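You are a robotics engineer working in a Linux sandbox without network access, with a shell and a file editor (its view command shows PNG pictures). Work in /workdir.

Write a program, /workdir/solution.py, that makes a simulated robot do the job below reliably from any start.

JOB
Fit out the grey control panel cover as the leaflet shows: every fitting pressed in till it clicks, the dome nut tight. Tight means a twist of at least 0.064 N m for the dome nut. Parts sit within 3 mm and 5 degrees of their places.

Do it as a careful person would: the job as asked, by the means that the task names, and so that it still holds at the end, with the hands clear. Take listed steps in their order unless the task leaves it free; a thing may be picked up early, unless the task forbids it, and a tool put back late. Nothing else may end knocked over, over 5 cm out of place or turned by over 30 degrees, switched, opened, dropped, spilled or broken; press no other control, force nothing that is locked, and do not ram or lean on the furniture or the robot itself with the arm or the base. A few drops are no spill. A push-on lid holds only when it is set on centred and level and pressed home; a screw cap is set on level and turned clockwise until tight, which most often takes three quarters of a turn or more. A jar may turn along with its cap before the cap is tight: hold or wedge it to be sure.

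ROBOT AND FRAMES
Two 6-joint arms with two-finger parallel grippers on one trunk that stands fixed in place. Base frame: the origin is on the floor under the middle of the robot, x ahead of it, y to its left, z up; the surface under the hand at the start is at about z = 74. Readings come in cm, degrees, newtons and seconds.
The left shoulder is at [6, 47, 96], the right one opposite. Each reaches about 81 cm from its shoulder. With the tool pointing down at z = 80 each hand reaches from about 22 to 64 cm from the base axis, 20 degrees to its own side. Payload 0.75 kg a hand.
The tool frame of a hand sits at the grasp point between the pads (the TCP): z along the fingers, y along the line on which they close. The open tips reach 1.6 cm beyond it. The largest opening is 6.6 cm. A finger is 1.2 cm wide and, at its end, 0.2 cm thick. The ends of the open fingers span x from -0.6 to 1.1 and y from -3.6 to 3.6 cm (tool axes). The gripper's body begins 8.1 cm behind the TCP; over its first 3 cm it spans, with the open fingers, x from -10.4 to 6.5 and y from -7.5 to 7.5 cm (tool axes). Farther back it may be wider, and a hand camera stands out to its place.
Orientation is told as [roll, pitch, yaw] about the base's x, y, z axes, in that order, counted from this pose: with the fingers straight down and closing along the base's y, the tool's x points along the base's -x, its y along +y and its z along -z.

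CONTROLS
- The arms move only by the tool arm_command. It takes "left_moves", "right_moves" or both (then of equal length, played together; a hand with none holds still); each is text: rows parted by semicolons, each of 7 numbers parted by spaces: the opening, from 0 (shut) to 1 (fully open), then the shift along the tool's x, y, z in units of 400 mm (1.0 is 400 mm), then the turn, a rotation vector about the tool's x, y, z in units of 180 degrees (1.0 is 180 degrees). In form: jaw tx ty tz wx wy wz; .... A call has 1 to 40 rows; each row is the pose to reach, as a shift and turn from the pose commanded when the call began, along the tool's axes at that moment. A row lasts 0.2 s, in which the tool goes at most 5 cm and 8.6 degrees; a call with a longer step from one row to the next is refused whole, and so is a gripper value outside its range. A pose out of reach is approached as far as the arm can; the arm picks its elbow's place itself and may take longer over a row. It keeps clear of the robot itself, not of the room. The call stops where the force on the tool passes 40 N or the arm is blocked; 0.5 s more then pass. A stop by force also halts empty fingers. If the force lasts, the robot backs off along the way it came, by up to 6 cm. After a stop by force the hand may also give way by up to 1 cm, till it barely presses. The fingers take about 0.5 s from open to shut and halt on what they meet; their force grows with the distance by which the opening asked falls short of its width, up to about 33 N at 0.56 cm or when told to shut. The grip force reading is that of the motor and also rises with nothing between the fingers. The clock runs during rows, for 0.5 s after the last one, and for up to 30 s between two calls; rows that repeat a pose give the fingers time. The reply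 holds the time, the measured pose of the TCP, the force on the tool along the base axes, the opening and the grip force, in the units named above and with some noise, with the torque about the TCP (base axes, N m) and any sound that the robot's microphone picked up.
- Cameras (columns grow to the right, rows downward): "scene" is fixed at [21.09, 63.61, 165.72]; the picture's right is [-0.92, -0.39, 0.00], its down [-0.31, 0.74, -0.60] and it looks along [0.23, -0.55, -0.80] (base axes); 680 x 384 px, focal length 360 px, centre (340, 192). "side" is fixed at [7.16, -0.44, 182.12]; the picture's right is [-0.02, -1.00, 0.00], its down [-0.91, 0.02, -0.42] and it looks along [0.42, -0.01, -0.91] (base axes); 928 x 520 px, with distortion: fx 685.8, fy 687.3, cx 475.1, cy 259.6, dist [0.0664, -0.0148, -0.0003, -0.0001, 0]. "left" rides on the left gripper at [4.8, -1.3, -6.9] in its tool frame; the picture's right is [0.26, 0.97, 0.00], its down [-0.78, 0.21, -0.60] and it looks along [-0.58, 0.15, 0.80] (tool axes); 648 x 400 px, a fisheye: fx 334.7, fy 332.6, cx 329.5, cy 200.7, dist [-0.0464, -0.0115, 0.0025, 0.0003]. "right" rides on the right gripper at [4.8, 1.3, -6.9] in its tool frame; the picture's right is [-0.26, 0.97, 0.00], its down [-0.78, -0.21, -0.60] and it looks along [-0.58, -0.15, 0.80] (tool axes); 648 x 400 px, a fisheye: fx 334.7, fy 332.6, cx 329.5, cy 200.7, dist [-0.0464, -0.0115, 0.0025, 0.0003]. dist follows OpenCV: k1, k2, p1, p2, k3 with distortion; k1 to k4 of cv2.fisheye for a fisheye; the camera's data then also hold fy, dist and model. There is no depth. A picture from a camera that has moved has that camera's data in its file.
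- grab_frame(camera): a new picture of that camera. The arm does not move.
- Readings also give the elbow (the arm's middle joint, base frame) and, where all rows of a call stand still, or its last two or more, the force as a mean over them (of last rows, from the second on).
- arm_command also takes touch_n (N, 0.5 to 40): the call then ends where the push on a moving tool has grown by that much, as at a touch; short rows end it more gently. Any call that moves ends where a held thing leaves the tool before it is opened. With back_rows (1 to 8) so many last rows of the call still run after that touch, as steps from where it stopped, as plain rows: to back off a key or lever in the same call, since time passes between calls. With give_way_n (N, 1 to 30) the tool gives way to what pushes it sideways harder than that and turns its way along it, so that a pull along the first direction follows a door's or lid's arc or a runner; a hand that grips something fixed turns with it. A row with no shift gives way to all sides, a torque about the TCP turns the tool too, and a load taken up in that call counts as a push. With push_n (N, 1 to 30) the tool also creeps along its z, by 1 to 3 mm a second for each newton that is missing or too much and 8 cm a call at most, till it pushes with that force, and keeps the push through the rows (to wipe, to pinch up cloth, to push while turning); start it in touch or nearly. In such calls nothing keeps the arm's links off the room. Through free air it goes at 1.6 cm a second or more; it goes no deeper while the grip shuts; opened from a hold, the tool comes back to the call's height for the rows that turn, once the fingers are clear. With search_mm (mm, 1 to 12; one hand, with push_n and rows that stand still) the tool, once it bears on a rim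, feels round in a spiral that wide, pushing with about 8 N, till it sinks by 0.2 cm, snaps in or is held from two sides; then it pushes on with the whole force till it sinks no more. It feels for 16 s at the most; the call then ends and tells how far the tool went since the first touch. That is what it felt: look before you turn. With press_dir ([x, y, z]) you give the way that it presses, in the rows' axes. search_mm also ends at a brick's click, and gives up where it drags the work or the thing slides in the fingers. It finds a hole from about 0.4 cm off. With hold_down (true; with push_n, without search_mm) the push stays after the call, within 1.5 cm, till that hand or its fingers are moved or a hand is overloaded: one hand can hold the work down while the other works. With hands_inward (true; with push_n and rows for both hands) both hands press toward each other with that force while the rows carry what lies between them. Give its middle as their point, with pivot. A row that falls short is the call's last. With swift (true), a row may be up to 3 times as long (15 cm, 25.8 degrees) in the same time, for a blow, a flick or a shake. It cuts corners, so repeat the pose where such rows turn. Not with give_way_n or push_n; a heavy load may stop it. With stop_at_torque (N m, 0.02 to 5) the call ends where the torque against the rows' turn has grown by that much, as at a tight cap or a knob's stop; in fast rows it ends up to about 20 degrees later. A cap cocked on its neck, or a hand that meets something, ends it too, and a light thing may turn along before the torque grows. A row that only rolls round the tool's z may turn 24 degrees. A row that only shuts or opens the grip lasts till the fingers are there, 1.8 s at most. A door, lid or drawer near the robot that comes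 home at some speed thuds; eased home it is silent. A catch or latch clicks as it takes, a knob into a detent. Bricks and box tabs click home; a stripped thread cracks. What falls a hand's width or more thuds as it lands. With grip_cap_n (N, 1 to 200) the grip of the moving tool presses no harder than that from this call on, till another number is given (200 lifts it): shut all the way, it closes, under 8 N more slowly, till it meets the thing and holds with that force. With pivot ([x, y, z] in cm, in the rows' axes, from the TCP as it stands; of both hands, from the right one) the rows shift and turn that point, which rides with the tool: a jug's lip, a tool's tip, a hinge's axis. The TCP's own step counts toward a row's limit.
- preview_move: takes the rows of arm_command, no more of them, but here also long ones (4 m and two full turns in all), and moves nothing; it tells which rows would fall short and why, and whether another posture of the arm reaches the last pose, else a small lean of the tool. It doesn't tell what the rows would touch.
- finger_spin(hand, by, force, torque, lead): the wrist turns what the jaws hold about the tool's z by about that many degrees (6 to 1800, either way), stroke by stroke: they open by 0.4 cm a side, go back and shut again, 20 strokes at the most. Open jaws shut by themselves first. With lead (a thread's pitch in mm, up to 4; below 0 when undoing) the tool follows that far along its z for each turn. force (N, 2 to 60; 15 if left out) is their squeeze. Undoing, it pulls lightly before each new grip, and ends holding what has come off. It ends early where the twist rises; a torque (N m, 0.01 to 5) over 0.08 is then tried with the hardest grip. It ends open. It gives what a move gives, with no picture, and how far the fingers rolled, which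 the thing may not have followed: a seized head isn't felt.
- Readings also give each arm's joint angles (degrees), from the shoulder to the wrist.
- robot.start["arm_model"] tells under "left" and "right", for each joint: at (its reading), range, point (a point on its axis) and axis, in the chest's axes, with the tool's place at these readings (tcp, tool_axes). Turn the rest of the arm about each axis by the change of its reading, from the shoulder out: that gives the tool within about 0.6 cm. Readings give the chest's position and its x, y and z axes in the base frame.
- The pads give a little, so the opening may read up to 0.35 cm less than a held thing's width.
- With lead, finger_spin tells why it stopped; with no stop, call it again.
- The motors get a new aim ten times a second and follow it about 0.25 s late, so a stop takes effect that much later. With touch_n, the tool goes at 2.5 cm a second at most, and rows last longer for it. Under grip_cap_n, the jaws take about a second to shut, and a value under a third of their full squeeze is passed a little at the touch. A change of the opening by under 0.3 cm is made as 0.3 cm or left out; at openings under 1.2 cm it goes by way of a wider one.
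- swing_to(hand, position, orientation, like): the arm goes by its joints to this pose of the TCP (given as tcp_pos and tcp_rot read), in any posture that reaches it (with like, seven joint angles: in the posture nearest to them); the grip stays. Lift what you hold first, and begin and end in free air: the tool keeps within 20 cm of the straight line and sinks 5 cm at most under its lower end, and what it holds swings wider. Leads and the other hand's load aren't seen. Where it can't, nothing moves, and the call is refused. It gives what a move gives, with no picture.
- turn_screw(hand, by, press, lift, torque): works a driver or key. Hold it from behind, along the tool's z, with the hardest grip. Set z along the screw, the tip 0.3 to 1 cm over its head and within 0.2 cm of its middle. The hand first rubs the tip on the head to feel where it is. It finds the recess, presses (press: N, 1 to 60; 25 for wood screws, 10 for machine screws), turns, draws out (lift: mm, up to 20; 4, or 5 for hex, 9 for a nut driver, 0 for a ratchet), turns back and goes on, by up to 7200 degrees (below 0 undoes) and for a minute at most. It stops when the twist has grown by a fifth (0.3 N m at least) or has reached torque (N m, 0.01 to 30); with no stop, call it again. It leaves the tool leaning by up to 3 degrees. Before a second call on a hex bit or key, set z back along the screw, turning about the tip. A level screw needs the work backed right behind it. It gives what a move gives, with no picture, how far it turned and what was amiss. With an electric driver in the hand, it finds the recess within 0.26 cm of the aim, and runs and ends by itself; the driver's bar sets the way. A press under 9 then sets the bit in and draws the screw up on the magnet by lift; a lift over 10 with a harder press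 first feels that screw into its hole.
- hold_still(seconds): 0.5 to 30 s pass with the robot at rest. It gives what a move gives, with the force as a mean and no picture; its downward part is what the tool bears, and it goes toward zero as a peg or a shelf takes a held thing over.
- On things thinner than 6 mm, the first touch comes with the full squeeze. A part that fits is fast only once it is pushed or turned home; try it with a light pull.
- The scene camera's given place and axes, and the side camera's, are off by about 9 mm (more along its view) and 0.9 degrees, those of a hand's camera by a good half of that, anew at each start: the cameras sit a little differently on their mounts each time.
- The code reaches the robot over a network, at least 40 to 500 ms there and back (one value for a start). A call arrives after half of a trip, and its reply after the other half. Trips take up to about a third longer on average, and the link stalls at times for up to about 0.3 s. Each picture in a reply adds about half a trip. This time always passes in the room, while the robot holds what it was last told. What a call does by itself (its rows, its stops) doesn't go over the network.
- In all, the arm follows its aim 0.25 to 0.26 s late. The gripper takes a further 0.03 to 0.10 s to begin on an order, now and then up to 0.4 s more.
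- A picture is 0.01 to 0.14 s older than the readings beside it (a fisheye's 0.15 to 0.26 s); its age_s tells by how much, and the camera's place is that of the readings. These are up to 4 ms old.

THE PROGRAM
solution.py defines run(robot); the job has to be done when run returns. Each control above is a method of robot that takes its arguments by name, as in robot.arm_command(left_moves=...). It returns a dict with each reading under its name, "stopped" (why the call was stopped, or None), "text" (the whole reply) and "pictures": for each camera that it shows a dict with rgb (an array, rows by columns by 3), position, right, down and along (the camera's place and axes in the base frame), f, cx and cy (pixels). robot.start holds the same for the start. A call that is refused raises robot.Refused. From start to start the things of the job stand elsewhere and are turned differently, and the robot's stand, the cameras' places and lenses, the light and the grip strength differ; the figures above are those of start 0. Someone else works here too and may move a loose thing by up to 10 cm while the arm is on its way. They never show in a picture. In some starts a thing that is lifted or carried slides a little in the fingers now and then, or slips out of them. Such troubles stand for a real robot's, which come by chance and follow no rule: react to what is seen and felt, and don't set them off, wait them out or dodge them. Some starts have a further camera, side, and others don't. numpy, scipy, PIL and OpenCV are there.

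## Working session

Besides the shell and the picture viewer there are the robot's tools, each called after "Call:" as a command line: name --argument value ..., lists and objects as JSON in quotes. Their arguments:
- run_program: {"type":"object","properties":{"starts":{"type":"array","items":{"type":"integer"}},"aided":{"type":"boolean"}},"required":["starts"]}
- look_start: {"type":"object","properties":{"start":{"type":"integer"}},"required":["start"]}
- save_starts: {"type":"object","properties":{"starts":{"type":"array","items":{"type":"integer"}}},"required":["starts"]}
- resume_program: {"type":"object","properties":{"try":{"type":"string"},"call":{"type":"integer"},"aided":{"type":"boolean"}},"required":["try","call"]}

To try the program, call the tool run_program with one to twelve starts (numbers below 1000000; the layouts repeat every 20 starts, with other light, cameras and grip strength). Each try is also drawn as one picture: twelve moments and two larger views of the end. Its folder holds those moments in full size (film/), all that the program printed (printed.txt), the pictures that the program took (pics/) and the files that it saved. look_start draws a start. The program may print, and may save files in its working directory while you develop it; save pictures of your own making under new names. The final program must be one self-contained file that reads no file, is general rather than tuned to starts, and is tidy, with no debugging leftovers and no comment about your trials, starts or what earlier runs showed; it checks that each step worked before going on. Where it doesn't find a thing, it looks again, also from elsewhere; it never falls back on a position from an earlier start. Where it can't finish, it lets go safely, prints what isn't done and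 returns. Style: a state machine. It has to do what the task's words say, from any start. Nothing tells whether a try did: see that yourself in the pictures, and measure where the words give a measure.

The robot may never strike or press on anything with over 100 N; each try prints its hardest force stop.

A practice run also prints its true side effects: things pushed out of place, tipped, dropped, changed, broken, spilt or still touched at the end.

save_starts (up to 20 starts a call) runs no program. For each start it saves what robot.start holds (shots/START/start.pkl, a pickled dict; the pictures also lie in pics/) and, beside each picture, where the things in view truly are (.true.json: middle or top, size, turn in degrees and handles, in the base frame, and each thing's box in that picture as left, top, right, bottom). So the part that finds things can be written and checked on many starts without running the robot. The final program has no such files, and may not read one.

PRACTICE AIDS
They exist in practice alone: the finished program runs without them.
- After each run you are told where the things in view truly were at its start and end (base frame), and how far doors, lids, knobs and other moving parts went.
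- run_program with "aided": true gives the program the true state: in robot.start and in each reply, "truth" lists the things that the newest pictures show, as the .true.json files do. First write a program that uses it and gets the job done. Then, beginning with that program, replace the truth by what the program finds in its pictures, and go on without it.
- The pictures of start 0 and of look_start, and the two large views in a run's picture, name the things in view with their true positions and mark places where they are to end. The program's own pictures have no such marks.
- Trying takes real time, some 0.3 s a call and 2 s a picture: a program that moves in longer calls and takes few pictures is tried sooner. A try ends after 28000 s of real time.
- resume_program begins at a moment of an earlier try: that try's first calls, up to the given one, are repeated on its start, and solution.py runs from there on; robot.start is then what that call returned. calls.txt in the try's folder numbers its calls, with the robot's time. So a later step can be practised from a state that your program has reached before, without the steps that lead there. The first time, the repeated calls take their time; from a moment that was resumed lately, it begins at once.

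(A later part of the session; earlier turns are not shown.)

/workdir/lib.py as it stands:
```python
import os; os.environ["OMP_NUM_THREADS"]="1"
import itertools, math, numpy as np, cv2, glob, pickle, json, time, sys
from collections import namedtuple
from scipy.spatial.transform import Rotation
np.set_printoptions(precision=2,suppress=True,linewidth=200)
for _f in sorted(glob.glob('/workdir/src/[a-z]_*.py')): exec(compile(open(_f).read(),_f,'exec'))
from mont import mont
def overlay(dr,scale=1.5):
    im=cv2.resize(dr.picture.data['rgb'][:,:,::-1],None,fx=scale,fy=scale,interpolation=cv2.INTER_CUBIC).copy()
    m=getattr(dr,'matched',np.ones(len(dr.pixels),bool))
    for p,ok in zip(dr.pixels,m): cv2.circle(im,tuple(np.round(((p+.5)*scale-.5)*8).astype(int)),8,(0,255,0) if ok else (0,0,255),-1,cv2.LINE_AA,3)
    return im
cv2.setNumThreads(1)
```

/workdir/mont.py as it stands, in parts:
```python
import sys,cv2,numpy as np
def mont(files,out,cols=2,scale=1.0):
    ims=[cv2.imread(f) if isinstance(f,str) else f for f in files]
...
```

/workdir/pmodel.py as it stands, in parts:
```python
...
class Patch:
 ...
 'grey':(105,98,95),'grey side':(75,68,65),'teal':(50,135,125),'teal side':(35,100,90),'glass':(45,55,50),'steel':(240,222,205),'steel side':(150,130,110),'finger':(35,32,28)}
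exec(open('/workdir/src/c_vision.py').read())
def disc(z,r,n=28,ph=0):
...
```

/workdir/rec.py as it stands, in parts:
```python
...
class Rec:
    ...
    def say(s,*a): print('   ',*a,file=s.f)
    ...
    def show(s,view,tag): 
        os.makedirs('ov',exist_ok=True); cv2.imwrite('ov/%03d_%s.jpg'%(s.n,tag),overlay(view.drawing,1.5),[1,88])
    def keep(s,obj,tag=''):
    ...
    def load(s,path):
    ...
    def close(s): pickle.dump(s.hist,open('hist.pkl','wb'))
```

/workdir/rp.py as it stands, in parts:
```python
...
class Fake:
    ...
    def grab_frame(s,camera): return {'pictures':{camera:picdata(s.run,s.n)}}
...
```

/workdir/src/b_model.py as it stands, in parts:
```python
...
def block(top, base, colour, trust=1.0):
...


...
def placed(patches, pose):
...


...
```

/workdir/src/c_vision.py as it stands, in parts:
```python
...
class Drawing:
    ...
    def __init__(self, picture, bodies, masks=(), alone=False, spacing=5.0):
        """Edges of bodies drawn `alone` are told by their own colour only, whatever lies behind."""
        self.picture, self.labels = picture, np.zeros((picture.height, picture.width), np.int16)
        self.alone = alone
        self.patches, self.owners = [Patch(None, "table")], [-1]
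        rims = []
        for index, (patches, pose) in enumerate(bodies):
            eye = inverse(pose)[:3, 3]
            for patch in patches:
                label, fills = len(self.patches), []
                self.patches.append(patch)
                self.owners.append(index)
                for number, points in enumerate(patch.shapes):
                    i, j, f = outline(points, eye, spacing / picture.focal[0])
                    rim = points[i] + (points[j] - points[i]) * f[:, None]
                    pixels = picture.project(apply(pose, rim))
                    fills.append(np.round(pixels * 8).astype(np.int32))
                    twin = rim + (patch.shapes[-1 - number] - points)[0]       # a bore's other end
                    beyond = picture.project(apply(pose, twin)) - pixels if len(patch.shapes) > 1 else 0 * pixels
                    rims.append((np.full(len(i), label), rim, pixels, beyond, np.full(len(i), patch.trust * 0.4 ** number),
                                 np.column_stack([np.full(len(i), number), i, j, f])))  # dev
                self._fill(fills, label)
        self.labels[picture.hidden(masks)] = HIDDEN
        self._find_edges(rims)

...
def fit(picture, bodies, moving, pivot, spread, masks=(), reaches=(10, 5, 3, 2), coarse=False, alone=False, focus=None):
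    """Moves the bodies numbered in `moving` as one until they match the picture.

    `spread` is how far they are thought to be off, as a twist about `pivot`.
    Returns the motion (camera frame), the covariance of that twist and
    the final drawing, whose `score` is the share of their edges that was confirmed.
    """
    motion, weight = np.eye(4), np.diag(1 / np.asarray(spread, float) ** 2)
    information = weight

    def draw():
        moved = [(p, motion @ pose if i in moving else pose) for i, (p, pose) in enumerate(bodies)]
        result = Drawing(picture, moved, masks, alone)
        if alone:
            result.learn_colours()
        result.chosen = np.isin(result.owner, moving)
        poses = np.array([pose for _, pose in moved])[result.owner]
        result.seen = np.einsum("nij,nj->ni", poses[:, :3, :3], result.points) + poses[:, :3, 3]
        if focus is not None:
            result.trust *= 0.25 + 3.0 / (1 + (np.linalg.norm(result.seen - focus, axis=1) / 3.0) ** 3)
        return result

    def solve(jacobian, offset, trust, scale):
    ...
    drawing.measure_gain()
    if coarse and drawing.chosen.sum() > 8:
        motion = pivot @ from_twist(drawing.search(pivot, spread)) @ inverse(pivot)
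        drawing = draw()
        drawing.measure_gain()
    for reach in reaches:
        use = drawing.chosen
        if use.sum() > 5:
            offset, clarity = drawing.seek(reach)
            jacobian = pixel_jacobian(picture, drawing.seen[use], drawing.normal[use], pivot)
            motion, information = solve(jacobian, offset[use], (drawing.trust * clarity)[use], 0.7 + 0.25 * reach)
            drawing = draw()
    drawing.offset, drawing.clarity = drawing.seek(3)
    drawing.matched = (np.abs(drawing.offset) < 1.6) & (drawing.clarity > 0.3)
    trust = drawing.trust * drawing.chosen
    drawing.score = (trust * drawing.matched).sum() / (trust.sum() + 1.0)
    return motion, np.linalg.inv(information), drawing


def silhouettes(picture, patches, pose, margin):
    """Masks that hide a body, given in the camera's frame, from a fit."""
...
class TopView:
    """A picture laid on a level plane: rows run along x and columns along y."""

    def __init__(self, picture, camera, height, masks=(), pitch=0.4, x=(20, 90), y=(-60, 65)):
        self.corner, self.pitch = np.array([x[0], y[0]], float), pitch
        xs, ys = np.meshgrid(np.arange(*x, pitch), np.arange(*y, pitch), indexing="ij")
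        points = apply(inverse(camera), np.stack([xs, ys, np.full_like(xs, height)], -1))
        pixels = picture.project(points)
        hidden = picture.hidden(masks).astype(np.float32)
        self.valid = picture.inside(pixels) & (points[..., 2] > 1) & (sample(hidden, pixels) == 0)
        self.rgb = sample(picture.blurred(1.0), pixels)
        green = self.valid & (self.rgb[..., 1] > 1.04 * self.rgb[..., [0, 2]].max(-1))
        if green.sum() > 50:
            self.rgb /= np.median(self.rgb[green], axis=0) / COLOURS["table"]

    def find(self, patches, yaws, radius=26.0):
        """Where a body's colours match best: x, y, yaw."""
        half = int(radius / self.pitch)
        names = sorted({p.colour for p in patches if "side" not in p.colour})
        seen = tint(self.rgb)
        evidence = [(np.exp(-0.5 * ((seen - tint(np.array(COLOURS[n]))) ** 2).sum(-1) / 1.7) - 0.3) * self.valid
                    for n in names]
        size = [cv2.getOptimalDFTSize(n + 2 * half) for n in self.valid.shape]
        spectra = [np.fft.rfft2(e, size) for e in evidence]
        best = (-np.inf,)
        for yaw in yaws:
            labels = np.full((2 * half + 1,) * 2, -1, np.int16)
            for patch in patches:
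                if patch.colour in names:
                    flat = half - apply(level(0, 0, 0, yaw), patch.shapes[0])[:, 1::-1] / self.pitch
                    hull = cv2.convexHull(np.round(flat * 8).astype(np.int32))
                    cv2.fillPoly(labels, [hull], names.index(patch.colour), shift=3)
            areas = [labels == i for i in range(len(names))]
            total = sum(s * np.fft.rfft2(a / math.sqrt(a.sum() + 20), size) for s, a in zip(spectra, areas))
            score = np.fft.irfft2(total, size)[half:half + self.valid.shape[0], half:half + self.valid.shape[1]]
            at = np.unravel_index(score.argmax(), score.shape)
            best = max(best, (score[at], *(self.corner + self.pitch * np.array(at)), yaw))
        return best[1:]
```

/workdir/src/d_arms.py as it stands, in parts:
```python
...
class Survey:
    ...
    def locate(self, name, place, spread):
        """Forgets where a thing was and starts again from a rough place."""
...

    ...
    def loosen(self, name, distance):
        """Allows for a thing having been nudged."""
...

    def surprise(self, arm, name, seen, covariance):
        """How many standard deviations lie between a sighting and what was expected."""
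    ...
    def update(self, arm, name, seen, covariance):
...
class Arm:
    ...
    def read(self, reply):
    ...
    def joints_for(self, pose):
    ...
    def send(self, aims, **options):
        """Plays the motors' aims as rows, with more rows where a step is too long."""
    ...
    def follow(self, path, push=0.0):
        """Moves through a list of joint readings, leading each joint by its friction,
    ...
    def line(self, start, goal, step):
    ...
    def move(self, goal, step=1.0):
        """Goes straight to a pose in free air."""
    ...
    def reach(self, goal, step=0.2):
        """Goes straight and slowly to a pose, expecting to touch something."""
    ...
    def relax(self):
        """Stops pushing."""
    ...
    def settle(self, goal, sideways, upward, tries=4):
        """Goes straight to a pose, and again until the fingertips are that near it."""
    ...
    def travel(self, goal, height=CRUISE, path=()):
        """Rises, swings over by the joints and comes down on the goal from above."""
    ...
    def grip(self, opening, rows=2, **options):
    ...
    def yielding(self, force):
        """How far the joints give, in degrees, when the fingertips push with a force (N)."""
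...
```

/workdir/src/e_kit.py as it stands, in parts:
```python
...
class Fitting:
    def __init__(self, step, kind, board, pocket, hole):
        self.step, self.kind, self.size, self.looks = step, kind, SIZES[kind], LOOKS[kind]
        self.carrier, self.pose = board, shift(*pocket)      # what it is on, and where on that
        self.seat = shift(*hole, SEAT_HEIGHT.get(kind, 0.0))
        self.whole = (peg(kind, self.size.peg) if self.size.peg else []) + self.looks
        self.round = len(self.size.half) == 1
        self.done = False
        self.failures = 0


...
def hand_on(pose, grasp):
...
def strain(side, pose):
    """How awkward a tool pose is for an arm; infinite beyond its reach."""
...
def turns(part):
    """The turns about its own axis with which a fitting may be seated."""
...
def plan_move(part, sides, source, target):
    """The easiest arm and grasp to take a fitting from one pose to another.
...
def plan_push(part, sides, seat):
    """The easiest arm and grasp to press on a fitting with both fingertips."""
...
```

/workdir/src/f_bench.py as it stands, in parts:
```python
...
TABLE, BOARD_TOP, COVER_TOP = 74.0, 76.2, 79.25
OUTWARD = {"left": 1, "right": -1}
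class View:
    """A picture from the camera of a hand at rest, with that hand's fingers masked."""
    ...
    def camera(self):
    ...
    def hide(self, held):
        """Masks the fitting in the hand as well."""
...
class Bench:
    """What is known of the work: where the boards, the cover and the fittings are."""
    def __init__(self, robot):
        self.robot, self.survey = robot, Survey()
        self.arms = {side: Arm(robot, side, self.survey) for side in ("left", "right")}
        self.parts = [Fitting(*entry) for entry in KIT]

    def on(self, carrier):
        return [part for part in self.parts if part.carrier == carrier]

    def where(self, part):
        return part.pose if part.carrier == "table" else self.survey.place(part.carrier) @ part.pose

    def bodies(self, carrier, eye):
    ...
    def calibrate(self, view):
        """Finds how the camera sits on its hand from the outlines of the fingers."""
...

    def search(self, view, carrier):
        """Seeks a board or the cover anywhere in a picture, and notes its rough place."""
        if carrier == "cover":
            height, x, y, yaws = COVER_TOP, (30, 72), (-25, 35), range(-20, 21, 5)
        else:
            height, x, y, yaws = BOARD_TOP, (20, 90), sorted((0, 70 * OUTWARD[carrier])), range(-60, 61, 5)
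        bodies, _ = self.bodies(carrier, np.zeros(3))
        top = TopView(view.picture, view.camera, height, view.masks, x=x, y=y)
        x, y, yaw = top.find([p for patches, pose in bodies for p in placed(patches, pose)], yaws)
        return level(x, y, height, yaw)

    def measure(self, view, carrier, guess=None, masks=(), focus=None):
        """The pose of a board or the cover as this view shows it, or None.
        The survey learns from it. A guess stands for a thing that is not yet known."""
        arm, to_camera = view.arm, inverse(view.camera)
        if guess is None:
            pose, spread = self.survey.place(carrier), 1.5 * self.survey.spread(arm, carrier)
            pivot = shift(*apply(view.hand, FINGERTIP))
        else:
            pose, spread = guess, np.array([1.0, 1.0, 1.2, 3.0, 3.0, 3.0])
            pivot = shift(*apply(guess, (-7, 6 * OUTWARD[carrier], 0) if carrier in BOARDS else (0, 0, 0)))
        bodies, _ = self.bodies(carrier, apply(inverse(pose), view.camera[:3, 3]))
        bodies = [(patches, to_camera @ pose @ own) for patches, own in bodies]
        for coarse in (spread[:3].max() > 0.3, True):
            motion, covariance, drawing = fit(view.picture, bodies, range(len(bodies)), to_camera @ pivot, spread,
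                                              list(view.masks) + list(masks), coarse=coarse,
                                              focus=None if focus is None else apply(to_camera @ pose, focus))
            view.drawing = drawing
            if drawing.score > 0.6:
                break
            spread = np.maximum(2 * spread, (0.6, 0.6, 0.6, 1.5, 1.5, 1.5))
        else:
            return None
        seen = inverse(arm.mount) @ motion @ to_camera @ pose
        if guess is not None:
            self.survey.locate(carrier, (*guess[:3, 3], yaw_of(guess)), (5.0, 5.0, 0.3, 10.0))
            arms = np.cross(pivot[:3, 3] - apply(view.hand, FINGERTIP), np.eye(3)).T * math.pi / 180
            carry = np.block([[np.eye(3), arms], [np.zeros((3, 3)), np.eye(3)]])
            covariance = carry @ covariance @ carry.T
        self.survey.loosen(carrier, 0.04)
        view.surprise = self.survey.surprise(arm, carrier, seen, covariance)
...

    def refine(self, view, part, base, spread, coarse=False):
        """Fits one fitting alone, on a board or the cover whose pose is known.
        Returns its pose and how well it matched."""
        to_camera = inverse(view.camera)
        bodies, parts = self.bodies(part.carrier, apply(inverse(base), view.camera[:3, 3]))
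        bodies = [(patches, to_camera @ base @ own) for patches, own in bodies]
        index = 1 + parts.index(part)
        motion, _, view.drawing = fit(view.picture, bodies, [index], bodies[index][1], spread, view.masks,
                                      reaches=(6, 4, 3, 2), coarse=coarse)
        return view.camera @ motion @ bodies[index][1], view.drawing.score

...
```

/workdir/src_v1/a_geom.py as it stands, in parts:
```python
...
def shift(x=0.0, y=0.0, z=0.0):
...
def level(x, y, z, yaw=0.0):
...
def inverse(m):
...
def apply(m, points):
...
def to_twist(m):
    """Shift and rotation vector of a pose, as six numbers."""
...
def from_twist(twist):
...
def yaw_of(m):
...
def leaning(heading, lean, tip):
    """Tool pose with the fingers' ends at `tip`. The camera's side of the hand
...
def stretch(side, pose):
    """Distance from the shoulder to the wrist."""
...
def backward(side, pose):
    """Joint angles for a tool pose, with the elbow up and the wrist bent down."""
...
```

```bash
cd /workdir; python3 - <<'E'
def sub(path, old, new):
    s=open(path).read(); assert s.count(old)==1,(path,old,s.count(old)); open(path,'w').write(s.replace(old,new))
p='src/c_vision.py'
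sub(p,'''        if focus is not None:
            result.trust *= 0.25 + 3.0 / (1 + (np.linalg.norm(result.seen - focus, axis=1) / 3.0) ** 3)
        return result
''','''        return result
''')
sub(p,'''            offset, clarity = drawing.seek(reach)
''','''            offset, clarity = drawing.seek(reach)
            if focus is not None:
                clarity *= 0.25 + 3.0 / (1 + (np.linalg.norm(drawing.seen - focus, axis=1) / 3.0) ** 3)
''')
sub(p,'''    `spread` is how far they are thought to be off, as a twist about `pivot`.
    Returns the motion''','''    `spread` is how far they are thought to be off, as a twist about `pivot`; edges near
    the point `focus` count most. Returns the motion''')
sub(p,''' Returns the motion (camera frame), the covariance of that twist and
    the final drawing,''',''' Returns the motion (camera frame), the covariance of that
    twist and the final drawing,''')
sub(p,'''                    rims.append((np.full(len(i), label), rim, pixels, beyond, np.full(len(i), patch.trust * 0.4 ** number),
                                 np.column_stack([np.full(len(i), number), i, j, f])))  # dev
''','''                    trust = np.full(len(i), patch.trust * 0.4 ** number)
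                    rims.append((np.full(len(i), label), rim, pixels, beyond, trust))
                    rims[-1] += (np.column_stack([np.full(len(i), number), i, j, f]),)  # dev
''')
sub(p,'''    def find(self, patches, yaws, radius=26.0):
        """Where a body's colours match best: x, y, yaw."""
''','''    def find(self, patches, yaws, radius=26.0):
        """Yields the places (x, y, yaw) where a body's colours match, the best first."""
''')
sub(p,'''        best = (-np.inf,)
        for yaw in yaws:''','''        scores = []
        for yaw in yaws:''')
sub(p,'''            score = np.fft.irfft2(total, size)[half:half + self.valid.shape[0], half:half + self.valid.shape[1]]
            at = np.unravel_index(score.argmax(), score.shape)
            best = max(best, (score[at], *(self.corner + self.pitch * np.array(at)), yaw))
        return best[1:]
''','''            scores.append(np.fft.irfft2(total, size)[half:half + self.valid.shape[0], half:half + self.valid.shape[1]])
        best = np.max(scores, axis=0)
        while best.max() > 0.01:
            row, column = np.unravel_index(best.argmax(), best.shape)
            yield (*(self.corner + self.pitch * np.array([row, column])), yaws[np.argmax([s[row, column] for s in scores])])
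            cv2.circle(best, (int(column), int(row)), half // 2, 0.0, -1)
''')
p='src/f_bench.py'
s=open(p).read()
a=s.index('    def search(self, view, carrier):'); b=s.index('    def refine(')
s=s[:a]+'''    def search(self, view, carrier):
        """Seeks a board or the cover anywhere in a view. Returns its pose, or None."""
        if carrier == "cover":
            height, x, y, yaws = COVER_TOP, (30, 72), (-25, 35), range(-20, 21, 5)
        else:
            height, x, y, yaws = BOARD_TOP, (20, 90), sorted((0, 70 * OUTWARD[carrier])), range(-60, 61, 5)
        patches = [patch for body, pose in self.bodies(carrier, np.zeros(3))[0] for patch in placed(body, pose)]
        top = TopView(view.picture, view.camera, height, view.masks, 0.4, x, y)
        for x, y, yaw in itertools.islice(top.find(patches, yaws), 2):
            pose = self.measure(view, carrier, level(x, y, height, yaw))
            if pose is not None:
                return pose
        return None

    def measure(self, view, carrier, guess=None, focus=None):
        """The pose of a board or the cover as this view shows it, or None.
        The survey learns from it. A guess stands for a thing that is not yet known."""
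        arm, to_camera = view.arm, inverse(view.camera)
        if guess is None:
            pose, spread = self.survey.place(carrier), 1.5 * self.survey.spread(arm, carrier)
            pivot = shift(*apply(view.hand, FINGERTIP))
        else:
            pose, spread = guess, np.array([1.0, 1.0, 1.2, 3.0, 3.0, 3.0])
            pivot = shift(*apply(guess, (-7, 6 * OUTWARD[carrier], 0) if carrier in BOARDS else (0, 0, 0)))
        bodies, _ = self.bodies(carrier, apply(inverse(pose), view.camera[:3, 3]))
        bodies = [(patches, to_camera @ pose @ own) for patches, own in bodies]
        focus, fits = None if focus is None else apply(to_camera @ pose, focus), []
        for spread in (spread, np.maximum(2 * spread, (0.6, 0.6, 0.6, 1.5, 1.5, 1.5))):
            fits.append(fit(view.picture, bodies, range(len(bodies)), to_camera @ pivot, spread, view.masks,
                            coarse=spread[:3].max() > 0.3, focus=focus))
            if fits[-1][2].score > 0.6:
                break
        motion, covariance, drawing = max(fits, key=lambda result: result[2].score)
        view.drawing = drawing  # dev
        if drawing.score < (0.48 if guess is None else 0.55):
            return None
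        seen = inverse(arm.mount) @ motion @ to_camera @ pose
        if guess is not None:
            self.survey.locate(carrier, (*guess[:3, 3], yaw_of(guess)), (5.0, 5.0, 0.3, 10.0))
            arms = np.cross(pivot[:3, 3] - apply(view.hand, FINGERTIP), np.eye(3)).T * math.pi / 180
            carry = np.block([[np.eye(3), arms], [np.zeros((3, 3)), np.eye(3)]])
            covariance = carry @ covariance @ carry.T
        self.survey.loosen(carrier, 0.04)
        view.surprise = self.survey.surprise(arm, carrier, seen, covariance)  # dev
        if self.survey.surprise(arm, carrier, seen, covariance) > 6:
            self.survey.loosen(carrier, 2.0)
            if drawing.score < 0.6 or self.survey.surprise(arm, carrier, seen, covariance) > 6:
                return None
        self.survey.update(arm, carrier, seen, covariance)
        self.found.add(carrier)
        view.hand = arm.pose
        return view.hand @ seen

    def refine(self, view, part, base, spread):
        """Fits one fitting alone, on a board or the cover whose pose is known.
        Returns its pose and how well it matched."""
        to_camera = inverse(view.camera)
        bodies, parts = self.bodies(part.carrier, apply(inverse(base), view.camera[:3, 3]))
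        bodies = [(patches, to_camera @ base @ own) for patches, own in bodies]
        index = 1 + parts.index(part)
        motion, _, drawing = fit(view.picture, bodies, [index], bodies[index][1], spread, view.masks,
                                 reaches=(6, 4, 3, 2), coarse=spread[0] > 0.15)
        view.drawing = drawing  # dev
        return view.camera @ motion @ bodies[index][1], drawing.score

    def loose(self, view, part, pose, spread):
        """Fits a fitting that is on nothing known. Returns its pose and how well it matched."""
        to_camera = inverse(view.camera)
        motion, _, drawing = fit(view.picture, [(part.whole, to_camera @ pose)], [0], to_camera @ shift(*pose[:3, 3]),
                                 spread, view.masks, reaches=(6, 4, 3, 2), coarse=True, alone=True)
        view.drawing = drawing  # dev
        return view.camera @ motion @ to_camera @ pose, drawing.score

    def in_hand(self, view, part):
        """The pose of the held fitting in the hand, allowing for it having slid or tipped if need be."""
        mount, best, most = view.arm.mount, part.pose, 0.3
        for spread in ((0.12, 0.03, 0.07, 0.5, 2.5, 0.5), (0.35, 0.05, 0.35, 1.0, 12.0, 1.0)):
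            motion, _, drawing = fit(view.picture, [(part.whole, mount @ part.pose)], [0], mount @ shift(*FINGERTIP),
                                     spread, view.masks, reaches=(6, 4, 3, 2), coarse=True, alone=True)
            note("held %.2f" % drawing.score, to_twist(shift(*-FINGERTIP) @ inverse(mount) @ motion @ mount @ shift(*FINGERTIP)))  # dev
            if drawing.score > most:
                best, most = inverse(mount) @ motion @ mount @ part.pose, drawing.score + 0.1
                view.drawing = drawing  # dev
            if drawing.score > 0.8:
                break
        return best

    def support(self, point):
        """The board under a point, or else the table."""
        for side, (_, top) in BOARDS.items():
            local = apply(inverse(self.survey.place(side)), (*point[:2], 0))
            if cv2.pointPolygonTest(top.shapes[0][:, :2].astype(np.float32), tuple(local[:2]), False) > 0:
                return side
        return "table"

    def spot(self, view, part, last):
        """Seeks a stray fitting around its last pose, standing on the table or a board. Notes where it is."""
        to_camera, masks = inverse(view.camera), list(view.masks)
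        masks += silhouettes(view.picture, [Patch([COVER], "cover")], to_camera @ self.survey.place("cover"), 2)
        for other in self.parts:
            if other.carrier in BOARDS:
                masks += silhouettes(view.picture, other.looks, to_camera @ self.where(other), 2)
        yaws = yaw_of(last) + np.array([0] if part.round else sorted(range(-90, 90, 10), key=abs))
        best = 0.5
        for floor in (TABLE, BOARD_TOP):
            height = floor + part.size.peg
            top = TopView(view.picture, view.camera, height + 0.8 * part.size.height, masks, 0.15,
                          *(last[:2, 3:] + (-16, 16)))
            for x, y, yaw in itertools.islice(top.find(part.looks, yaws, 6.0), 4):
                carrier = self.support((x, y))
                if (carrier == "table") == (floor == TABLE):
                    pose, score = self.loose(view, part, level(x, y, height, yaw), (0.5, 0.5, 0.05, 0.1, 0.1, part.play))
                    note("spot", carrier, np.array([x, y, yaw]), pose[:3, 3], "%.2f" % score)  # dev
                    if score > best:
                        best = score
                        self.put(part, carrier, level(*pose[:2, 3], height, yaw_of(pose)))
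        return part.carrier is not None
'''
s=s.replace('''        self.parts = [Fitting(*entry) for entry in KIT]
''','''        self.parts = [Fitting(*entry) for entry in KIT]
        self.found = set()                   # the boards and the cover, once they have been seen
''').replace('''    def where(self, part):
        return part.pose if part.carrier == "table" else self.survey.place(part.carrier) @ part.pose
''','''    def place(self, carrier):
        return np.eye(4) if carrier == "table" else self.survey.place(carrier)

    def where(self, part):
        return self.place(part.carrier) @ part.pose

    def put(self, part, carrier, pose):
        part.carrier, part.pose = carrier, inverse(self.place(carrier)) @ pose
''').replace('self.survey.place("cover"), 2)','self.place("cover"), 2)').replace("inverse(self.survey.place(side)), (*point","inverse(self.place(side)), (*point").replace("pose, spread = self.survey.place(carrier), 1.5","pose, spread = self.place(carrier), 1.5")
open(p,'w').write(s)
sub('src/c_vision.py','masks=(), pitch=0.4, x=(20, 90), y=(-60, 65)):','masks, pitch, x, y):')
sub('src/e_kit.py','''        self.done = False
        self.failures = 0
''','''        self.play = 0.01 if self.round else 4.0              # doubt about its turn when it is loose
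        self.done = False
        self.setbacks = 0
''')
E
cat > src/g_job.py <<'E'
# ----------------------------------------------------------------- the job

RELAY = (33.0, 3.0)                          # where one hand stands a fitting for the other
HANDLE = {"left": (-7.0, 4.0), "right": (-7.0, -4.5)}    # an empty pocket near a board's middle
VIEWPOINTS = {                               # for each arm, over its board and over the cover
    "left": {"left": ((46, 33), (52, 38), (38, 28)), "cover": ((42, 10), (38, 4), (44, 18))},
    "right": {"right": ((46, -23), (52, -30), (38, -25)), "cover": ((42, -8), (36, -4), (44, -14))},
}
PRESSED_BY_FINGERTIPS = ("grommet", "bezel", "window")   # too soft or too stiff to press home in the grip
MOST_PECKS, MOST_SETBACKS = 60, 6
ROLL = np.eye(6)[5]


def likeliest_hole(misses):
    """Where to try next, as an offset from the place where the hole was seen."""
    grid = np.mgrid[-0.6:0.601:0.025, -0.6:0.601:0.025]
    belief = (1 + (grid ** 2).sum(0) / 0.15 ** 2) ** -2
    for miss in misses:
        belief *= 1 - 0.9 * np.exp(-(((grid - miss[:, None, None]) ** 2).sum(0) / 0.1 ** 2) ** 2)
    return grid.reshape(2, -1)[:, cv2.GaussianBlur(belief, (0, 0), 3.0).argmax()]


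def outward_from(side, point):
    """The level direction from a shoulder to a point."""
    direction = (point - SHOULDER[side]) * (1, 1, 0)
    return direction / np.linalg.norm(direction)


def facing_out(side, point, lean=0.0):
    """A hand's pose with its fingertips at a point and its camera looking away from the shoulder."""
    return leaning(math.degrees(math.atan2(*(SHOULDER[side] - point)[1::-1])), lean, point)


class Job:
    """The state machine. Each state is a method that returns the next state."""

    def __init__(self, robot):
        self.robot, self.bench = robot, Bench(robot)
        self.arm = self.bench.arms["left"]
        self.part = self.plan = None         # the fitting in work, and how it is to be moved
        self.source = self.seat = None       # its pose before and after the move
        self.relay = None                    # where it is to stand on the table first
        self.dragged = {}                    # how far boards have been drawn nearer
        self.pecks, self.misses, self.drift = 0, [], np.zeros(2)         # of the search for its hole
        self.turned = 0.0                    # how far the nut has been screwed on

    # Helpers.

    def use(self, side):
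        """Takes up work with one arm, with the other out of its way."""
        self.arm = self.bench.arms[side]
        self.park("left" if side == "right" else "right")
        return self.arm

    def park(self, side):
        arm, outward = self.bench.arms[side], OUTWARD[side]
        if outward * arm.tip[1] < 22:
            arm.travel(leaning(180 - 15 * outward, 0, (40, 36 * outward, 90)))

    def find(self, carrier):
        """Seeks a board or the cover from one viewpoint after another."""
        arm, bench = self.arm, self.bench
        for x, y in VIEWPOINTS[arm.side].get(carrier, ()):
            arm.travel(leaning(180, -5, (x, y, 101)))
            view = View(self.robot, arm)
            if arm.mount is None and not bench.calibrate(view):
                note("not calibrated")  # dev
                continue
            for held in bench.on("hand"):
                view.hide(held)
            pose = bench.measure(view, carrier) if carrier in bench.found else None
            if pose is None:
                pose = bench.search(view, carrier)
            sketch(view, carrier)  # dev
            note("find", carrier, "%.2f" % view.drawing.score, bench.survey.state[12:])  # dev
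            if pose is not None:
                return True
        return False

    def look(self, carrier):
        """A view of a board or the cover, and its pose (None if it isn't made out)."""
        view = View(self.robot, self.arm)
        pose = self.bench.measure(view, carrier)
        sketch(view, carrier)  # dev
        note(carrier, "%.2f" % view.drawing.score, "surprise %.1f" % getattr(view, "surprise", -1))  # dev
        return view, pose

    def sight(self):
        """The pose of the fitting under the hand, or None if it isn't there."""
        part = self.part
        if part.carrier == "table":
            view = View(self.robot, self.arm)
            pose, score = self.bench.loose(view, part, part.pose, (0.4, 0.4, 0.02, 0.1, 0.1, part.play))
        else:
            view, base = self.look(part.carrier)
            if base is None:
                return None
            doubt = 0.3 if part.setbacks else 0.1
            pose, score = self.bench.refine(view, part, base, (doubt, doubt, 0.01, 0.1, 0.1, 5 * doubt * part.play))
        sketch(view, "part")  # dev
        note("part %.2f" % score, "off", to_twist(inverse(self.bench.where(part)) @ pose))  # dev
        return pose if score > 0.3 else None

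    def holding(self):
        return 0.4 * self.plan.grasp.width < self.arm.opening < self.plan.grasp.width + 0.6

    def raised(self, height):
        """The hand's pose with the held fitting so high above its seat."""
        return shift(z=height) @ self.seat @ inverse(self.part.pose)

    def peeking(self):
        """A pose above the seat from which the camera sees the hole past the held fitting."""
        height = max(self.part.size.peg, 0.6) + 1.9
        hand = self.raised(height)
        aside = max(self.part.size.half) + 0.3 - height * math.tan(math.radians(30 - self.plan.grasp.lean))
        return shift(*(-np.clip(aside, 0.0, 1.5) * hand[:2, 0])) @ hand

    def offset(self):
        """The twist from the seat to the held fitting, in the base's axes."""
        at = shift(*self.seat[:3, 3])
        return to_twist(inverse(at) @ self.arm.pose @ self.part.pose @ inverse(self.seat) @ at)

    def snapped(self):
        return self.arm.sounds[-1:] == ["snap"]

    def bear_down(self, most):
        """Pushes straight down, harder and harder, until a snap is heard."""
        arm, rest, force = self.arm, self.arm.aim, 0
        while not self.snapped() and force < most:
            harder = force + (6 if force else 12)
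            forces = np.r_[np.linspace(force, harder, 4)[1:], harder]
            force = harder
            if arm.send([rest + arm.yielding((0, 0, -f)) for f in forces])["stopped"]:
                return
            note("force", force, arm.tip, arm.force)  # dev
        if force:
            arm.send([rest + arm.yielding((0, 0, -force / 2)), rest, rest])

    def let_go(self, clearance):
        """Stops pushing, opens the fingers by a clearance and draws them up."""
        arm = self.arm
        arm.relax()
        arm.grip(self.plan.grasp.width + clearance)
        arm.move(shift(z=self.part.size.height + 1.0) @ arm.pose)

    def slide_board(self, side, by):
        """Draws a board along with the shut fingertips in an empty pocket."""
        arm = self.use(side)

        def hand(height):
            poses = [facing_out(side, apply(board, (*HANDLE[side], height)), lean) for lean in (0, -10, -20)]
            return next((pose for pose in poses if stretch(side, pose) < 56.5), poses[-1])

        arm.jaw = 0.0
        for _ in range(2):
            board = self.bench.place(side)
            arm.travel(hand(1.5))
            board = self.look(side)[1]
            if board is not None or not self.find(side):
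                break
        if board is None:
            return False
        arm.move(hand(0.5), 0.5)
        arm.reach(hand(-0.65))
        note("hooked", arm.tip - apply(hand(-0.65), FINGERTIP), arm.force)  # dev
        before = arm.tip
        arm.reach(shift(*by) @ hand(-0.65), 0.4)
        note("drawn", arm.tip - before, "for", by, arm.force)  # dev
        arm.relax()
        moved = (arm.tip - before) * (1, 1, 0)
        arm.move(shift(z=5.0) @ arm.pose)
        self.bench.survey.locate(side, (*(board[:3, 3] + moved), yaw_of(board)), (0.7, 0.7, 0.05, 4.0))
        return self.look(side)[1] is not None or self.find(side)

    def peck(self):
        """Sets the peg down lightly on the likeliest place of the hole, always from the
        same side so that the joints' friction acts alike. Returns how deep it went."""
        arm, peg, aside = self.arm, self.part.size.peg, likeliest_hole(self.misses)
        outward = outward_from(arm.side, self.seat[:3, 3])
        back = -0.35 * outward + 0.25 * np.cross(outward, (0, 0, 1))
        path = [shift(z=max(peg + 0.6 - self.offset()[2], 0.0)) @ arm.pose]
        for share, height in itertools.zip_longest((1, 1, 0.4), (0.9, 0.9, 0.7, 0.5, 0.35, 0.2, 0.05, -0.1, -0.25), fillvalue=0):
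            path.append(shift(*(np.r_[aside - self.drift, 0] + share * back)) @ self.raised(peg + height))
        arm.follow([arm.joints_for(pose) for pose in path], push=4.0)
        landed = self.offset()
        note("peck", aside, "landed", landed, "depth %.2f" % (peg - landed[2]), "Fz %.0f" % arm.force[2])  # dev
        self.drift += 0.4 * np.clip(landed[:2] - aside, -0.2, 0.2)
        self.misses.append(landed[:2])
        self.pecks += 1
        return peg - landed[2]

    # States.

    def survey(self):
        """Finds both boards and the cover."""
        for side, carrier in (("right", "right"), ("right", "cover"), ("left", "cover"), ("left", "left")):
            self.use(side)
            if not self.find(carrier) and carrier != "cover":
                return self.finish
        ready = "cover" in self.bench.found and all(arm.mount is not None for arm in self.bench.arms.values())
        return self.choose if ready else self.finish

    def choose(self):
        """Picks the next fitting in the leaflet's order, and the hand and grasp for it."""
        bench = self.bench
        waiting = [part for part in bench.parts if not part.done]
        if not waiting:
            return self.finish
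        part = self.part = min(waiting, key=lambda p: (p.step, p is not self.part, p.carrier != self.arm.side))
        if part.setbacks > MOST_SETBACKS:
            return self.give_up
        source, seat = bench.where(part), bench.place("cover") @ part.seat
        self.plan, self.relay = plan_move(part, bench.arms, source, seat), None
        if self.plan.cost > 9:
            for yaw in (0,) if part.round else range(-30, 31, 15):
                stand = level(*RELAY, TABLE + part.size.peg, yaw)
                first, second = plan_move(part, bench.arms, source, stand), plan_move(part, bench.arms, stand, seat)
                total = 4 + 0.4 * first.cost + second.cost
                if total < self.plan.cost and math.dist(source[:2, 3], RELAY) > 3:
                    self.plan, self.relay = first._replace(cost=total), stand
        note("PLAN", part.kind, self.plan.side, "%.1f" % self.plan.cost, self.plan.grasp, "relay" if self.relay is not None else "")  # dev
        far = self.plan.side is None or (part.carrier not in self.dragged and stretch(
            self.plan.side, hand_on(source @ self.plan.source, self.plan.grasp)) > 58)
        if far and part.carrier in BOARDS and part.step > 4:
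            return self.draw_nearer
        if self.plan.side is None:
            return self.give_up
        self.use(self.plan.side)
        return self.approach

    def draw_nearer(self):
        """Brings a board's far pockets within easy reach."""
        side, place = self.part.carrier, self.bench.where(self.part)[:3, 3]
        distance = np.clip(math.dist(place[:2], SHOULDER[side][:2]) - 56.0, 2.0, 10.0)
        by = -distance * outward_from(side, apply(self.bench.place(side), (*HANDLE[side], 0)))
        if side in self.dragged:
            self.part.setbacks += 3
        self.dragged[side] = self.dragged.get(side, 0.0) + by
        return self.choose if self.slide_board(side, by) else self.give_up

    def approach(self):
        """Brings the open fingers down around the fitting, by sight."""
        part, arm, plan = self.part, self.arm, self.plan
        arm.jaw = min(plan.grasp.width + 1.4, FULL_OPENING)
        above = shift(z=part.size.height + 1.0)
        arm.travel(above @ hand_on(self.bench.where(part) @ plan.source, plan.grasp))
        for _ in range(3):
            self.source = self.sight()
            if self.source is None:
                return self.seek
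            goal = hand_on(self.source @ plan.source, plan.grasp)
            miss = to_twist(inverse(shift(*arm.tip)) @ arm.pose @ inverse(above @ goal) @ shift(*arm.tip))
            note("miss", miss)  # dev
            if np.abs(miss[:3]).max() < 0.6 and np.abs(miss[3:]).max() < 2.5:
                break
            arm.move(above @ goal, 0.5)
        if np.hypot(*miss[:2]) > 0.25:
            arm.move(shift(z=-0.6) @ above @ goal)
        arm.settle(goal, 0.15, 0.13, 3)
        note("down", arm.tip - apply(goal, FINGERTIP))  # dev
        return self.grasp

    def seek(self):
        """Looks from higher up for a fitting that isn't where it was thought to be."""
        bench, part, arm = self.bench, self.part, self.arm
        carrier, last = part.carrier, arm.pose @ part.pose if part.carrier == "hand" else bench.where(part)
        note("RESULT seek", part.kind, carrier, last[:3, 3])  # dev
        part.carrier, part.setbacks, arm.jaw = None, part.setbacks + 1, FULL_OPENING
        outward = outward_from(arm.side, last[:3, 3])
        for back, aside in ((14, 0), (22, 0), (10, 9), (10, -9)):
            point = np.r_[last[:2, 3], 92.0] - back * outward + aside * np.cross(outward, (0, 0, 1))
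            if strain(arm.side, facing_out(arm.side, point)) == math.inf:
                continue
            arm.travel(facing_out(arm.side, point))
            view = View(self.robot, arm)
            if carrier in bench.found:
                base = bench.measure(view, carrier)
                if base is None:
                    base = bench.search(view, carrier)
                sketch(view, "seek")  # dev
                if base is not None:
                    part.carrier = carrier
                    score = bench.refine(view, part, base, (0.1, 0.1, 0.01, 0.1, 0.1, part.play))[1]
                    note("still there? %.2f" % score)  # dev
                    if score > 0.5:
                        return self.choose
                    part.carrier = None
            if bench.spot(view, part, last):
                return self.choose
        return self.give_up

    def grasp(self):
        part, arm, plan = self.part, self.arm, self.plan
        arm.grip(0, grip_cap_n={"grommet": 6, "nut": 20}.get(part.kind, 200))
        note("opening", arm.opening, "for", plan.grasp.width)  # dev
        if not self.holding():
            self.let_go(1.4)
            return self.seek
        # The pads square the fitting up between them; along them it stays where it was.
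        meant = hand_on(self.source @ plan.source, plan.grasp) @ shift(*FINGERTIP)
        slip = to_twist(inverse(arm.pose @ shift(*FINGERTIP)) @ meant)
        note("slip", slip)  # dev
        part.carrier = "hand"
        part.pose = (shift(*FINGERTIP) @ from_twist(slip * (1, 0, 1, 0, 1, 0)) @ shift(*-FINGERTIP)
                     @ inverse(hand_on(np.eye(4), plan.grasp)))
        self.pecks, self.misses, self.drift = 0, [], np.zeros(2)
        return self.carry

    def carry(self):
        part, arm = self.part, self.arm
        place = self.bench.place("cover") @ part.seat if self.relay is None else self.relay
        if part.kind == "nut":               # leave the wrist room to turn it
            rolls = [backward(arm.side, place @ choice @ inverse(part.pose))[5] for choice in turns(part)]
            self.plan = self.plan._replace(target=turns(part)[np.abs(np.add(rolls, 125)).argmin()])
        self.seat = place @ self.plan.target
        lift = arm.line(arm.pose, shift(z=part.size.peg + 0.6) @ arm.pose, 0.5)
        arm.travel(self.peeking() if self.relay is None else self.raised(1.5), path=lift)
        if not self.holding():
            return self.seek
        return self.aim if self.relay is None else self.stand

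    def stand(self):
        """Stands the fitting on the table for the other hand."""
        part, arm = self.part, self.arm
        view = View(self.robot, arm)
        part.pose = self.bench.in_hand(view, part)
        sketch(view, "held")  # dev
        arm.move(self.raised(0.5))
        arm.reach(self.raised(-0.3), 0.15)
        note("stood", self.offset())  # dev
        if not self.holding():
            return self.seek
        pose = arm.pose @ part.pose @ inverse(self.plan.target)
        self.bench.put(part, "table", level(*pose[:2, 3], self.seat[2, 3], 0 if part.round else yaw_of(pose)))
        self.let_go(1.4)
        return self.choose

    def aim(self):
        """Sees how the fitting lies in the hand and where its hole is."""
        bench, part, arm = self.bench, self.part, self.arm
        view = View(self.robot, arm)
        before, part.pose = part.pose, bench.in_hand(view, part)
        sketch(view, "held")  # dev
        view.hide(part)
        cover = bench.measure(view, "cover", focus=part.seat[:3, 3])
        sketch(view, "cover")  # dev
        note("cover %.2f" % view.drawing.score, "surprise %.1f" % getattr(view, "surprise", -1))  # dev
        if cover is None:
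            part.setbacks += 1
            if part.setbacks > MOST_SETBACKS or not self.find("cover"):
                return self.give_up
            self.seat = bench.place("cover") @ part.seat @ self.plan.target
            arm.travel(shift(z=0.5 * part.setbacks) @ self.peeking())
            return self.aim
        seat, end = cover @ part.seat @ self.plan.target, (0, 0, -part.size.peg)
        change = apply(arm.pose @ part.pose, end) - apply(arm.pose @ before, end) - (seat - self.seat)[:3, 3]
        note("vs survey", to_twist(inverse(bench.place("cover") @ part.seat) @ cover @ part.seat), "change", change)  # dev
        if self.misses and np.hypot(*change[:2]) < 0.12:
            part.pose = before               # nothing new: the misses so far still count
        else:
            self.seat, self.misses = seat, []
        arm.sounds.clear()
        arm.move(self.raised(max(part.size.peg, 0.6) + 0.9), 0.5)
        return self.start_nut if part.kind == "nut" else self.insert

    def insert(self):
        depth = self.peck()
        if not self.holding():
            return self.seek
        if self.snapped() or depth > 0.45 or (depth > 0.25 and self.arm.force[2] < 7):
            return self.press
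        return self.insert if self.pecks % 6 else self.back_off

    def back_off(self):
        """Lifts a fitting that hasn't found its hole, for another look."""
        self.arm.move(shift(z=self.part.size.peg + 0.9 - self.offset()[2]) @ self.arm.pose, 0.4)
        self.arm.move(self.peeking(), 0.5)
        if not self.holding():
            return self.seek
        return self.aim if self.pecks < MOST_PECKS else self.give_up

    def press(self):
        """Presses the fitting home while it is still held."""
        part, arm = self.part, self.arm
        arm.reach(shift(*self.offset()[:2]) @ self.raised(-0.1))
        note("home", self.offset(), arm.force)  # dev
        if part.kind != "grommet" and not self.snapped() and self.offset()[2] > part.size.peg - 0.4:
            return self.back_off
        if part.kind not in PRESSED_BY_FINGERTIPS + ("collar",):
            self.bear_down(24)
        return self.release

    def release(self):
        part = self.part
        part.carrier, part.pose = "cover", part.seat
        self.let_go(1.0)
        part.done = self.snapped()
        note("RESULT", part.kind, part.done, self.pecks, self.arm.sounds)  # dev
        return self.choose if part.done else self.inspect if part.kind == "collar" else self.push

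    def push(self):
        """Presses on a fitting in its hole with both fingertips until it clicks."""
        part = self.part
        plan = plan_push(part, self.bench.arms, self.seat)
        note("PUSH", plan.side, "%.1f" % plan.cost, plan.grasp)  # dev
        arm = self.use(plan.side)
        arm.jaw, goal = plan.grasp.width, hand_on(self.seat, plan.grasp)
        arm.travel(shift(z=1.2) @ goal, height=self.seat[2, 3] + part.size.height + 2.0)
        arm.move(shift(z=0.6) @ goal)
        note("above", arm.tip - apply(goal, FINGERTIP))  # dev
        arm.sounds.clear()
        arm.reach(goal)
        note("on", arm.tip - apply(goal, FINGERTIP), arm.force)  # dev
        self.bear_down(30)
        arm.move(shift(z=2.0) @ arm.pose)
        part.done = self.snapped()
        note("RESULT pushed", part.kind, part.done)  # dev
        return self.choose if part.done else self.inspect

    def inspect(self):
        """Looks at a fitting that hasn't clicked. The collar never does: it only has to lie in
        its place. Any other is pressed once more, or taken out and put in again."""
        bench, part, arm = self.bench, self.part, self.arm
        arm.grip(FULL_OPENING)
        view, cover = self.look("cover")
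        if cover is None:
            return self.seek
        pose, score = bench.refine(view, part, cover, (0.2, 0.2, 0.4, 3.0, 3.0, part.play))
        sketch(view, "seated")  # dev
        off = to_twist(inverse(cover @ part.seat) @ pose)
        note("RESULT inspect %.2f" % score, off)  # dev
        if score < 0.3:
            return self.seek
        in_hole = np.hypot(*off[:2]) < 0.3 and off[2] < 0.6 * part.size.peg
        if in_hole and part.kind == "collar":
            part.done = True
            return self.choose
        part.setbacks += 1
        if in_hole and part.setbacks % 2:
            self.seat = cover @ part.seat
            return self.push
        part.pose = inverse(cover) @ pose
        return self.choose

    def start_nut(self):
        """Sets the nut level on the gland's thread."""
        arm = self.arm
        arm.settle(self.raised(1.25), 0.08, 0.2, 3)
        note("above", self.offset())  # dev
        arm.reach(self.raised(0.25), 0.15)
        note("landed", self.offset(), arm.force)  # dev
        self.turned = 0.0
        return self.screw

    def screw(self):
        """Turns the nut clockwise by one stroke of the wrist."""
        arm, start = self.arm, self.arm.joints[5]
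        step = 10.0 if self.turned < 800 else 6.0
        reply = arm.send([arm.aim + ROLL * a for a in np.arange(step, max(150 - start, 2 * step), step)], stop_at_torque=0.13)
        self.turned += arm.joints[5] - start
        note("turned %.0f" % self.turned, self.offset()[:3], arm.force, reply[arm.side + "_wrist_torque"], arm.opening, arm.sounds)  # dev
        if not self.holding():
            return self.seek
        return self.tighten if reply["stopped"] else self.regrip

    def tighten(self):
        """Turns on in small steps until the wrist feels well over the twist that is asked for."""
        arm = self.arm
        for _ in range(6):
            before = arm.joints[5]  # dev
            twist = arm.send([arm.aim + ROLL * 1.2] * 4)[arm.side + "_wrist_torque"][2]
            note("twist", twist, "lag %.2f" % (arm.aim[5] - arm.joints[5]), "moved %.2f" % (arm.joints[5] - before))  # dev
            if twist > 0.2:
                self.part.carrier, self.part.pose = "cover", self.part.seat
                self.let_go(1.4)
                self.part.done = arm.sounds[-1:] != ["pop"]
                note("RESULT nut", self.part.done, self.turned, arm.sounds)  # dev
                return self.choose if self.part.done else self.push
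        return self.regrip

    def regrip(self):
        """Winds the wrist back for another stroke, if it has run out of travel."""
        arm = self.arm
        if self.turned > 2000:
            return self.give_up
        if arm.joints[5] > 100:
            arm.relax()
            arm.grip(self.plan.grasp.width + 1.4)
            arm.send([arm.aim - ROLL * 300] * 2)
            arm.grip(0)
            note("regrip", self.offset()[:3], arm.opening)  # dev
        arm.send([arm.aim + arm.yielding((0, 0, -6))] * 2)
        return self.screw

    def give_up(self):
        """Sets down what the hand still holds."""
        part, arm = self.part, self.arm
        note("RESULT GIVE UP", part.kind, part.carrier, arm.opening)  # dev
        if part.carrier == "hand" and self.holding():
            self.seat = level(*RELAY, TABLE + part.size.peg, yaw_of(self.seat))
            arm.travel(self.raised(1.5))
            arm.reach(self.raised(-0.2))
            self.let_go(1.4)
        return self.finish

    def finish(self):
        """Puts the boards back, takes the hands away and tells what isn't done."""
        for side, by in self.dragged.items():
            if not self.slide_board(side, -by):
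                print(f"The {side} board may not be back in its place.")
        for side, arm in self.bench.arms.items():
            arm.travel(leaning(180 - 15 * OUTWARD[side], 0, (40, 36 * OUTWARD[side], 92)))
        missing = [part.kind for part in self.bench.parts if not part.done]
        print("Not fitted: " + ", ".join(missing) + "." if missing else "All fittings are in and the dome nut is tight.")
        return None
E
cat > drv.py <<'E'
# development driver: runs the state machine with logging
import lib
from rec import *
def drive(robot,setup=None,resume=None,hook=None):
    R=Rec(robot); lib.note=R.say; lib.sketch=R.show
    try:
        if resume:
            job,name=R.load(resume); state=getattr(job,name)
            for a in job.bench.arms.values(): a.read(robot.start)
        else: job=Job(R); state=job.survey
        if setup: state=setup(job,R) or state
        while state:
            name=state.__name__
            R.say('== '+name); R.keep((job,name),'_'+name)
            if hook: state=hook(job,R,state) or state
            if name in ('give_up','seek'): R.grab_frame(camera='side' if 'side' in robot.start['pictures'] else 'scene')
            state=state()
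            if name=='give_up':
                job.part.done=True; job.part.carrier='lost'; state=job.choose
    except Exception: R.say(traceback.format_exc()); print('crashed')
    R.close()
def start_no(): return int(os.getcwd().split('start')[-1])
E
sed -i "s/os.makedirs('ov',exist_ok=True); cv2.imwrite/os.makedirs('ov',exist_ok=True)\n        if hasattr(view,'drawing'): cv2.imwrite/" rec.py; cat solution.py; python3 -c "
import sys; sys.path.insert(0,'/workdir')
import drv"
```

```text
import sys; sys.path.insert(0,'/workdir')
from drv import *
def run(robot): drive(robot)
```

```bash
cd /workdir; cat >> lib.py <<'E'
import types
View.drawing=types.SimpleNamespace(score=-1)
E
sed -i "s/if hasattr(view,'drawing'):/if hasattr(view.drawing,'pixels'):/" rec.py
cat > res.sh <<'E'
#!/bin/bash
# batch summary: res.sh NNN
for d in runs/$1_start*; do echo "${d#runs/} $(grep -o '^#[0-9]* t=[0-9]*' $d/dev.txt | tail -1): $(grep -h RESULT $d/dev.txt | sed "s/ *RESULT //; s/ \['snap'\]//; s/ \[\]//; s/ True//; s/ False/!/; s/ lamp//; s/pushed [a-z]*/P/; s/  */ /g" | tr '\n' ';')"; grep -A30 Traceback $d/dev.txt | tail -8; done
E
chmod +x res.sh
```

```text
(no output)
```

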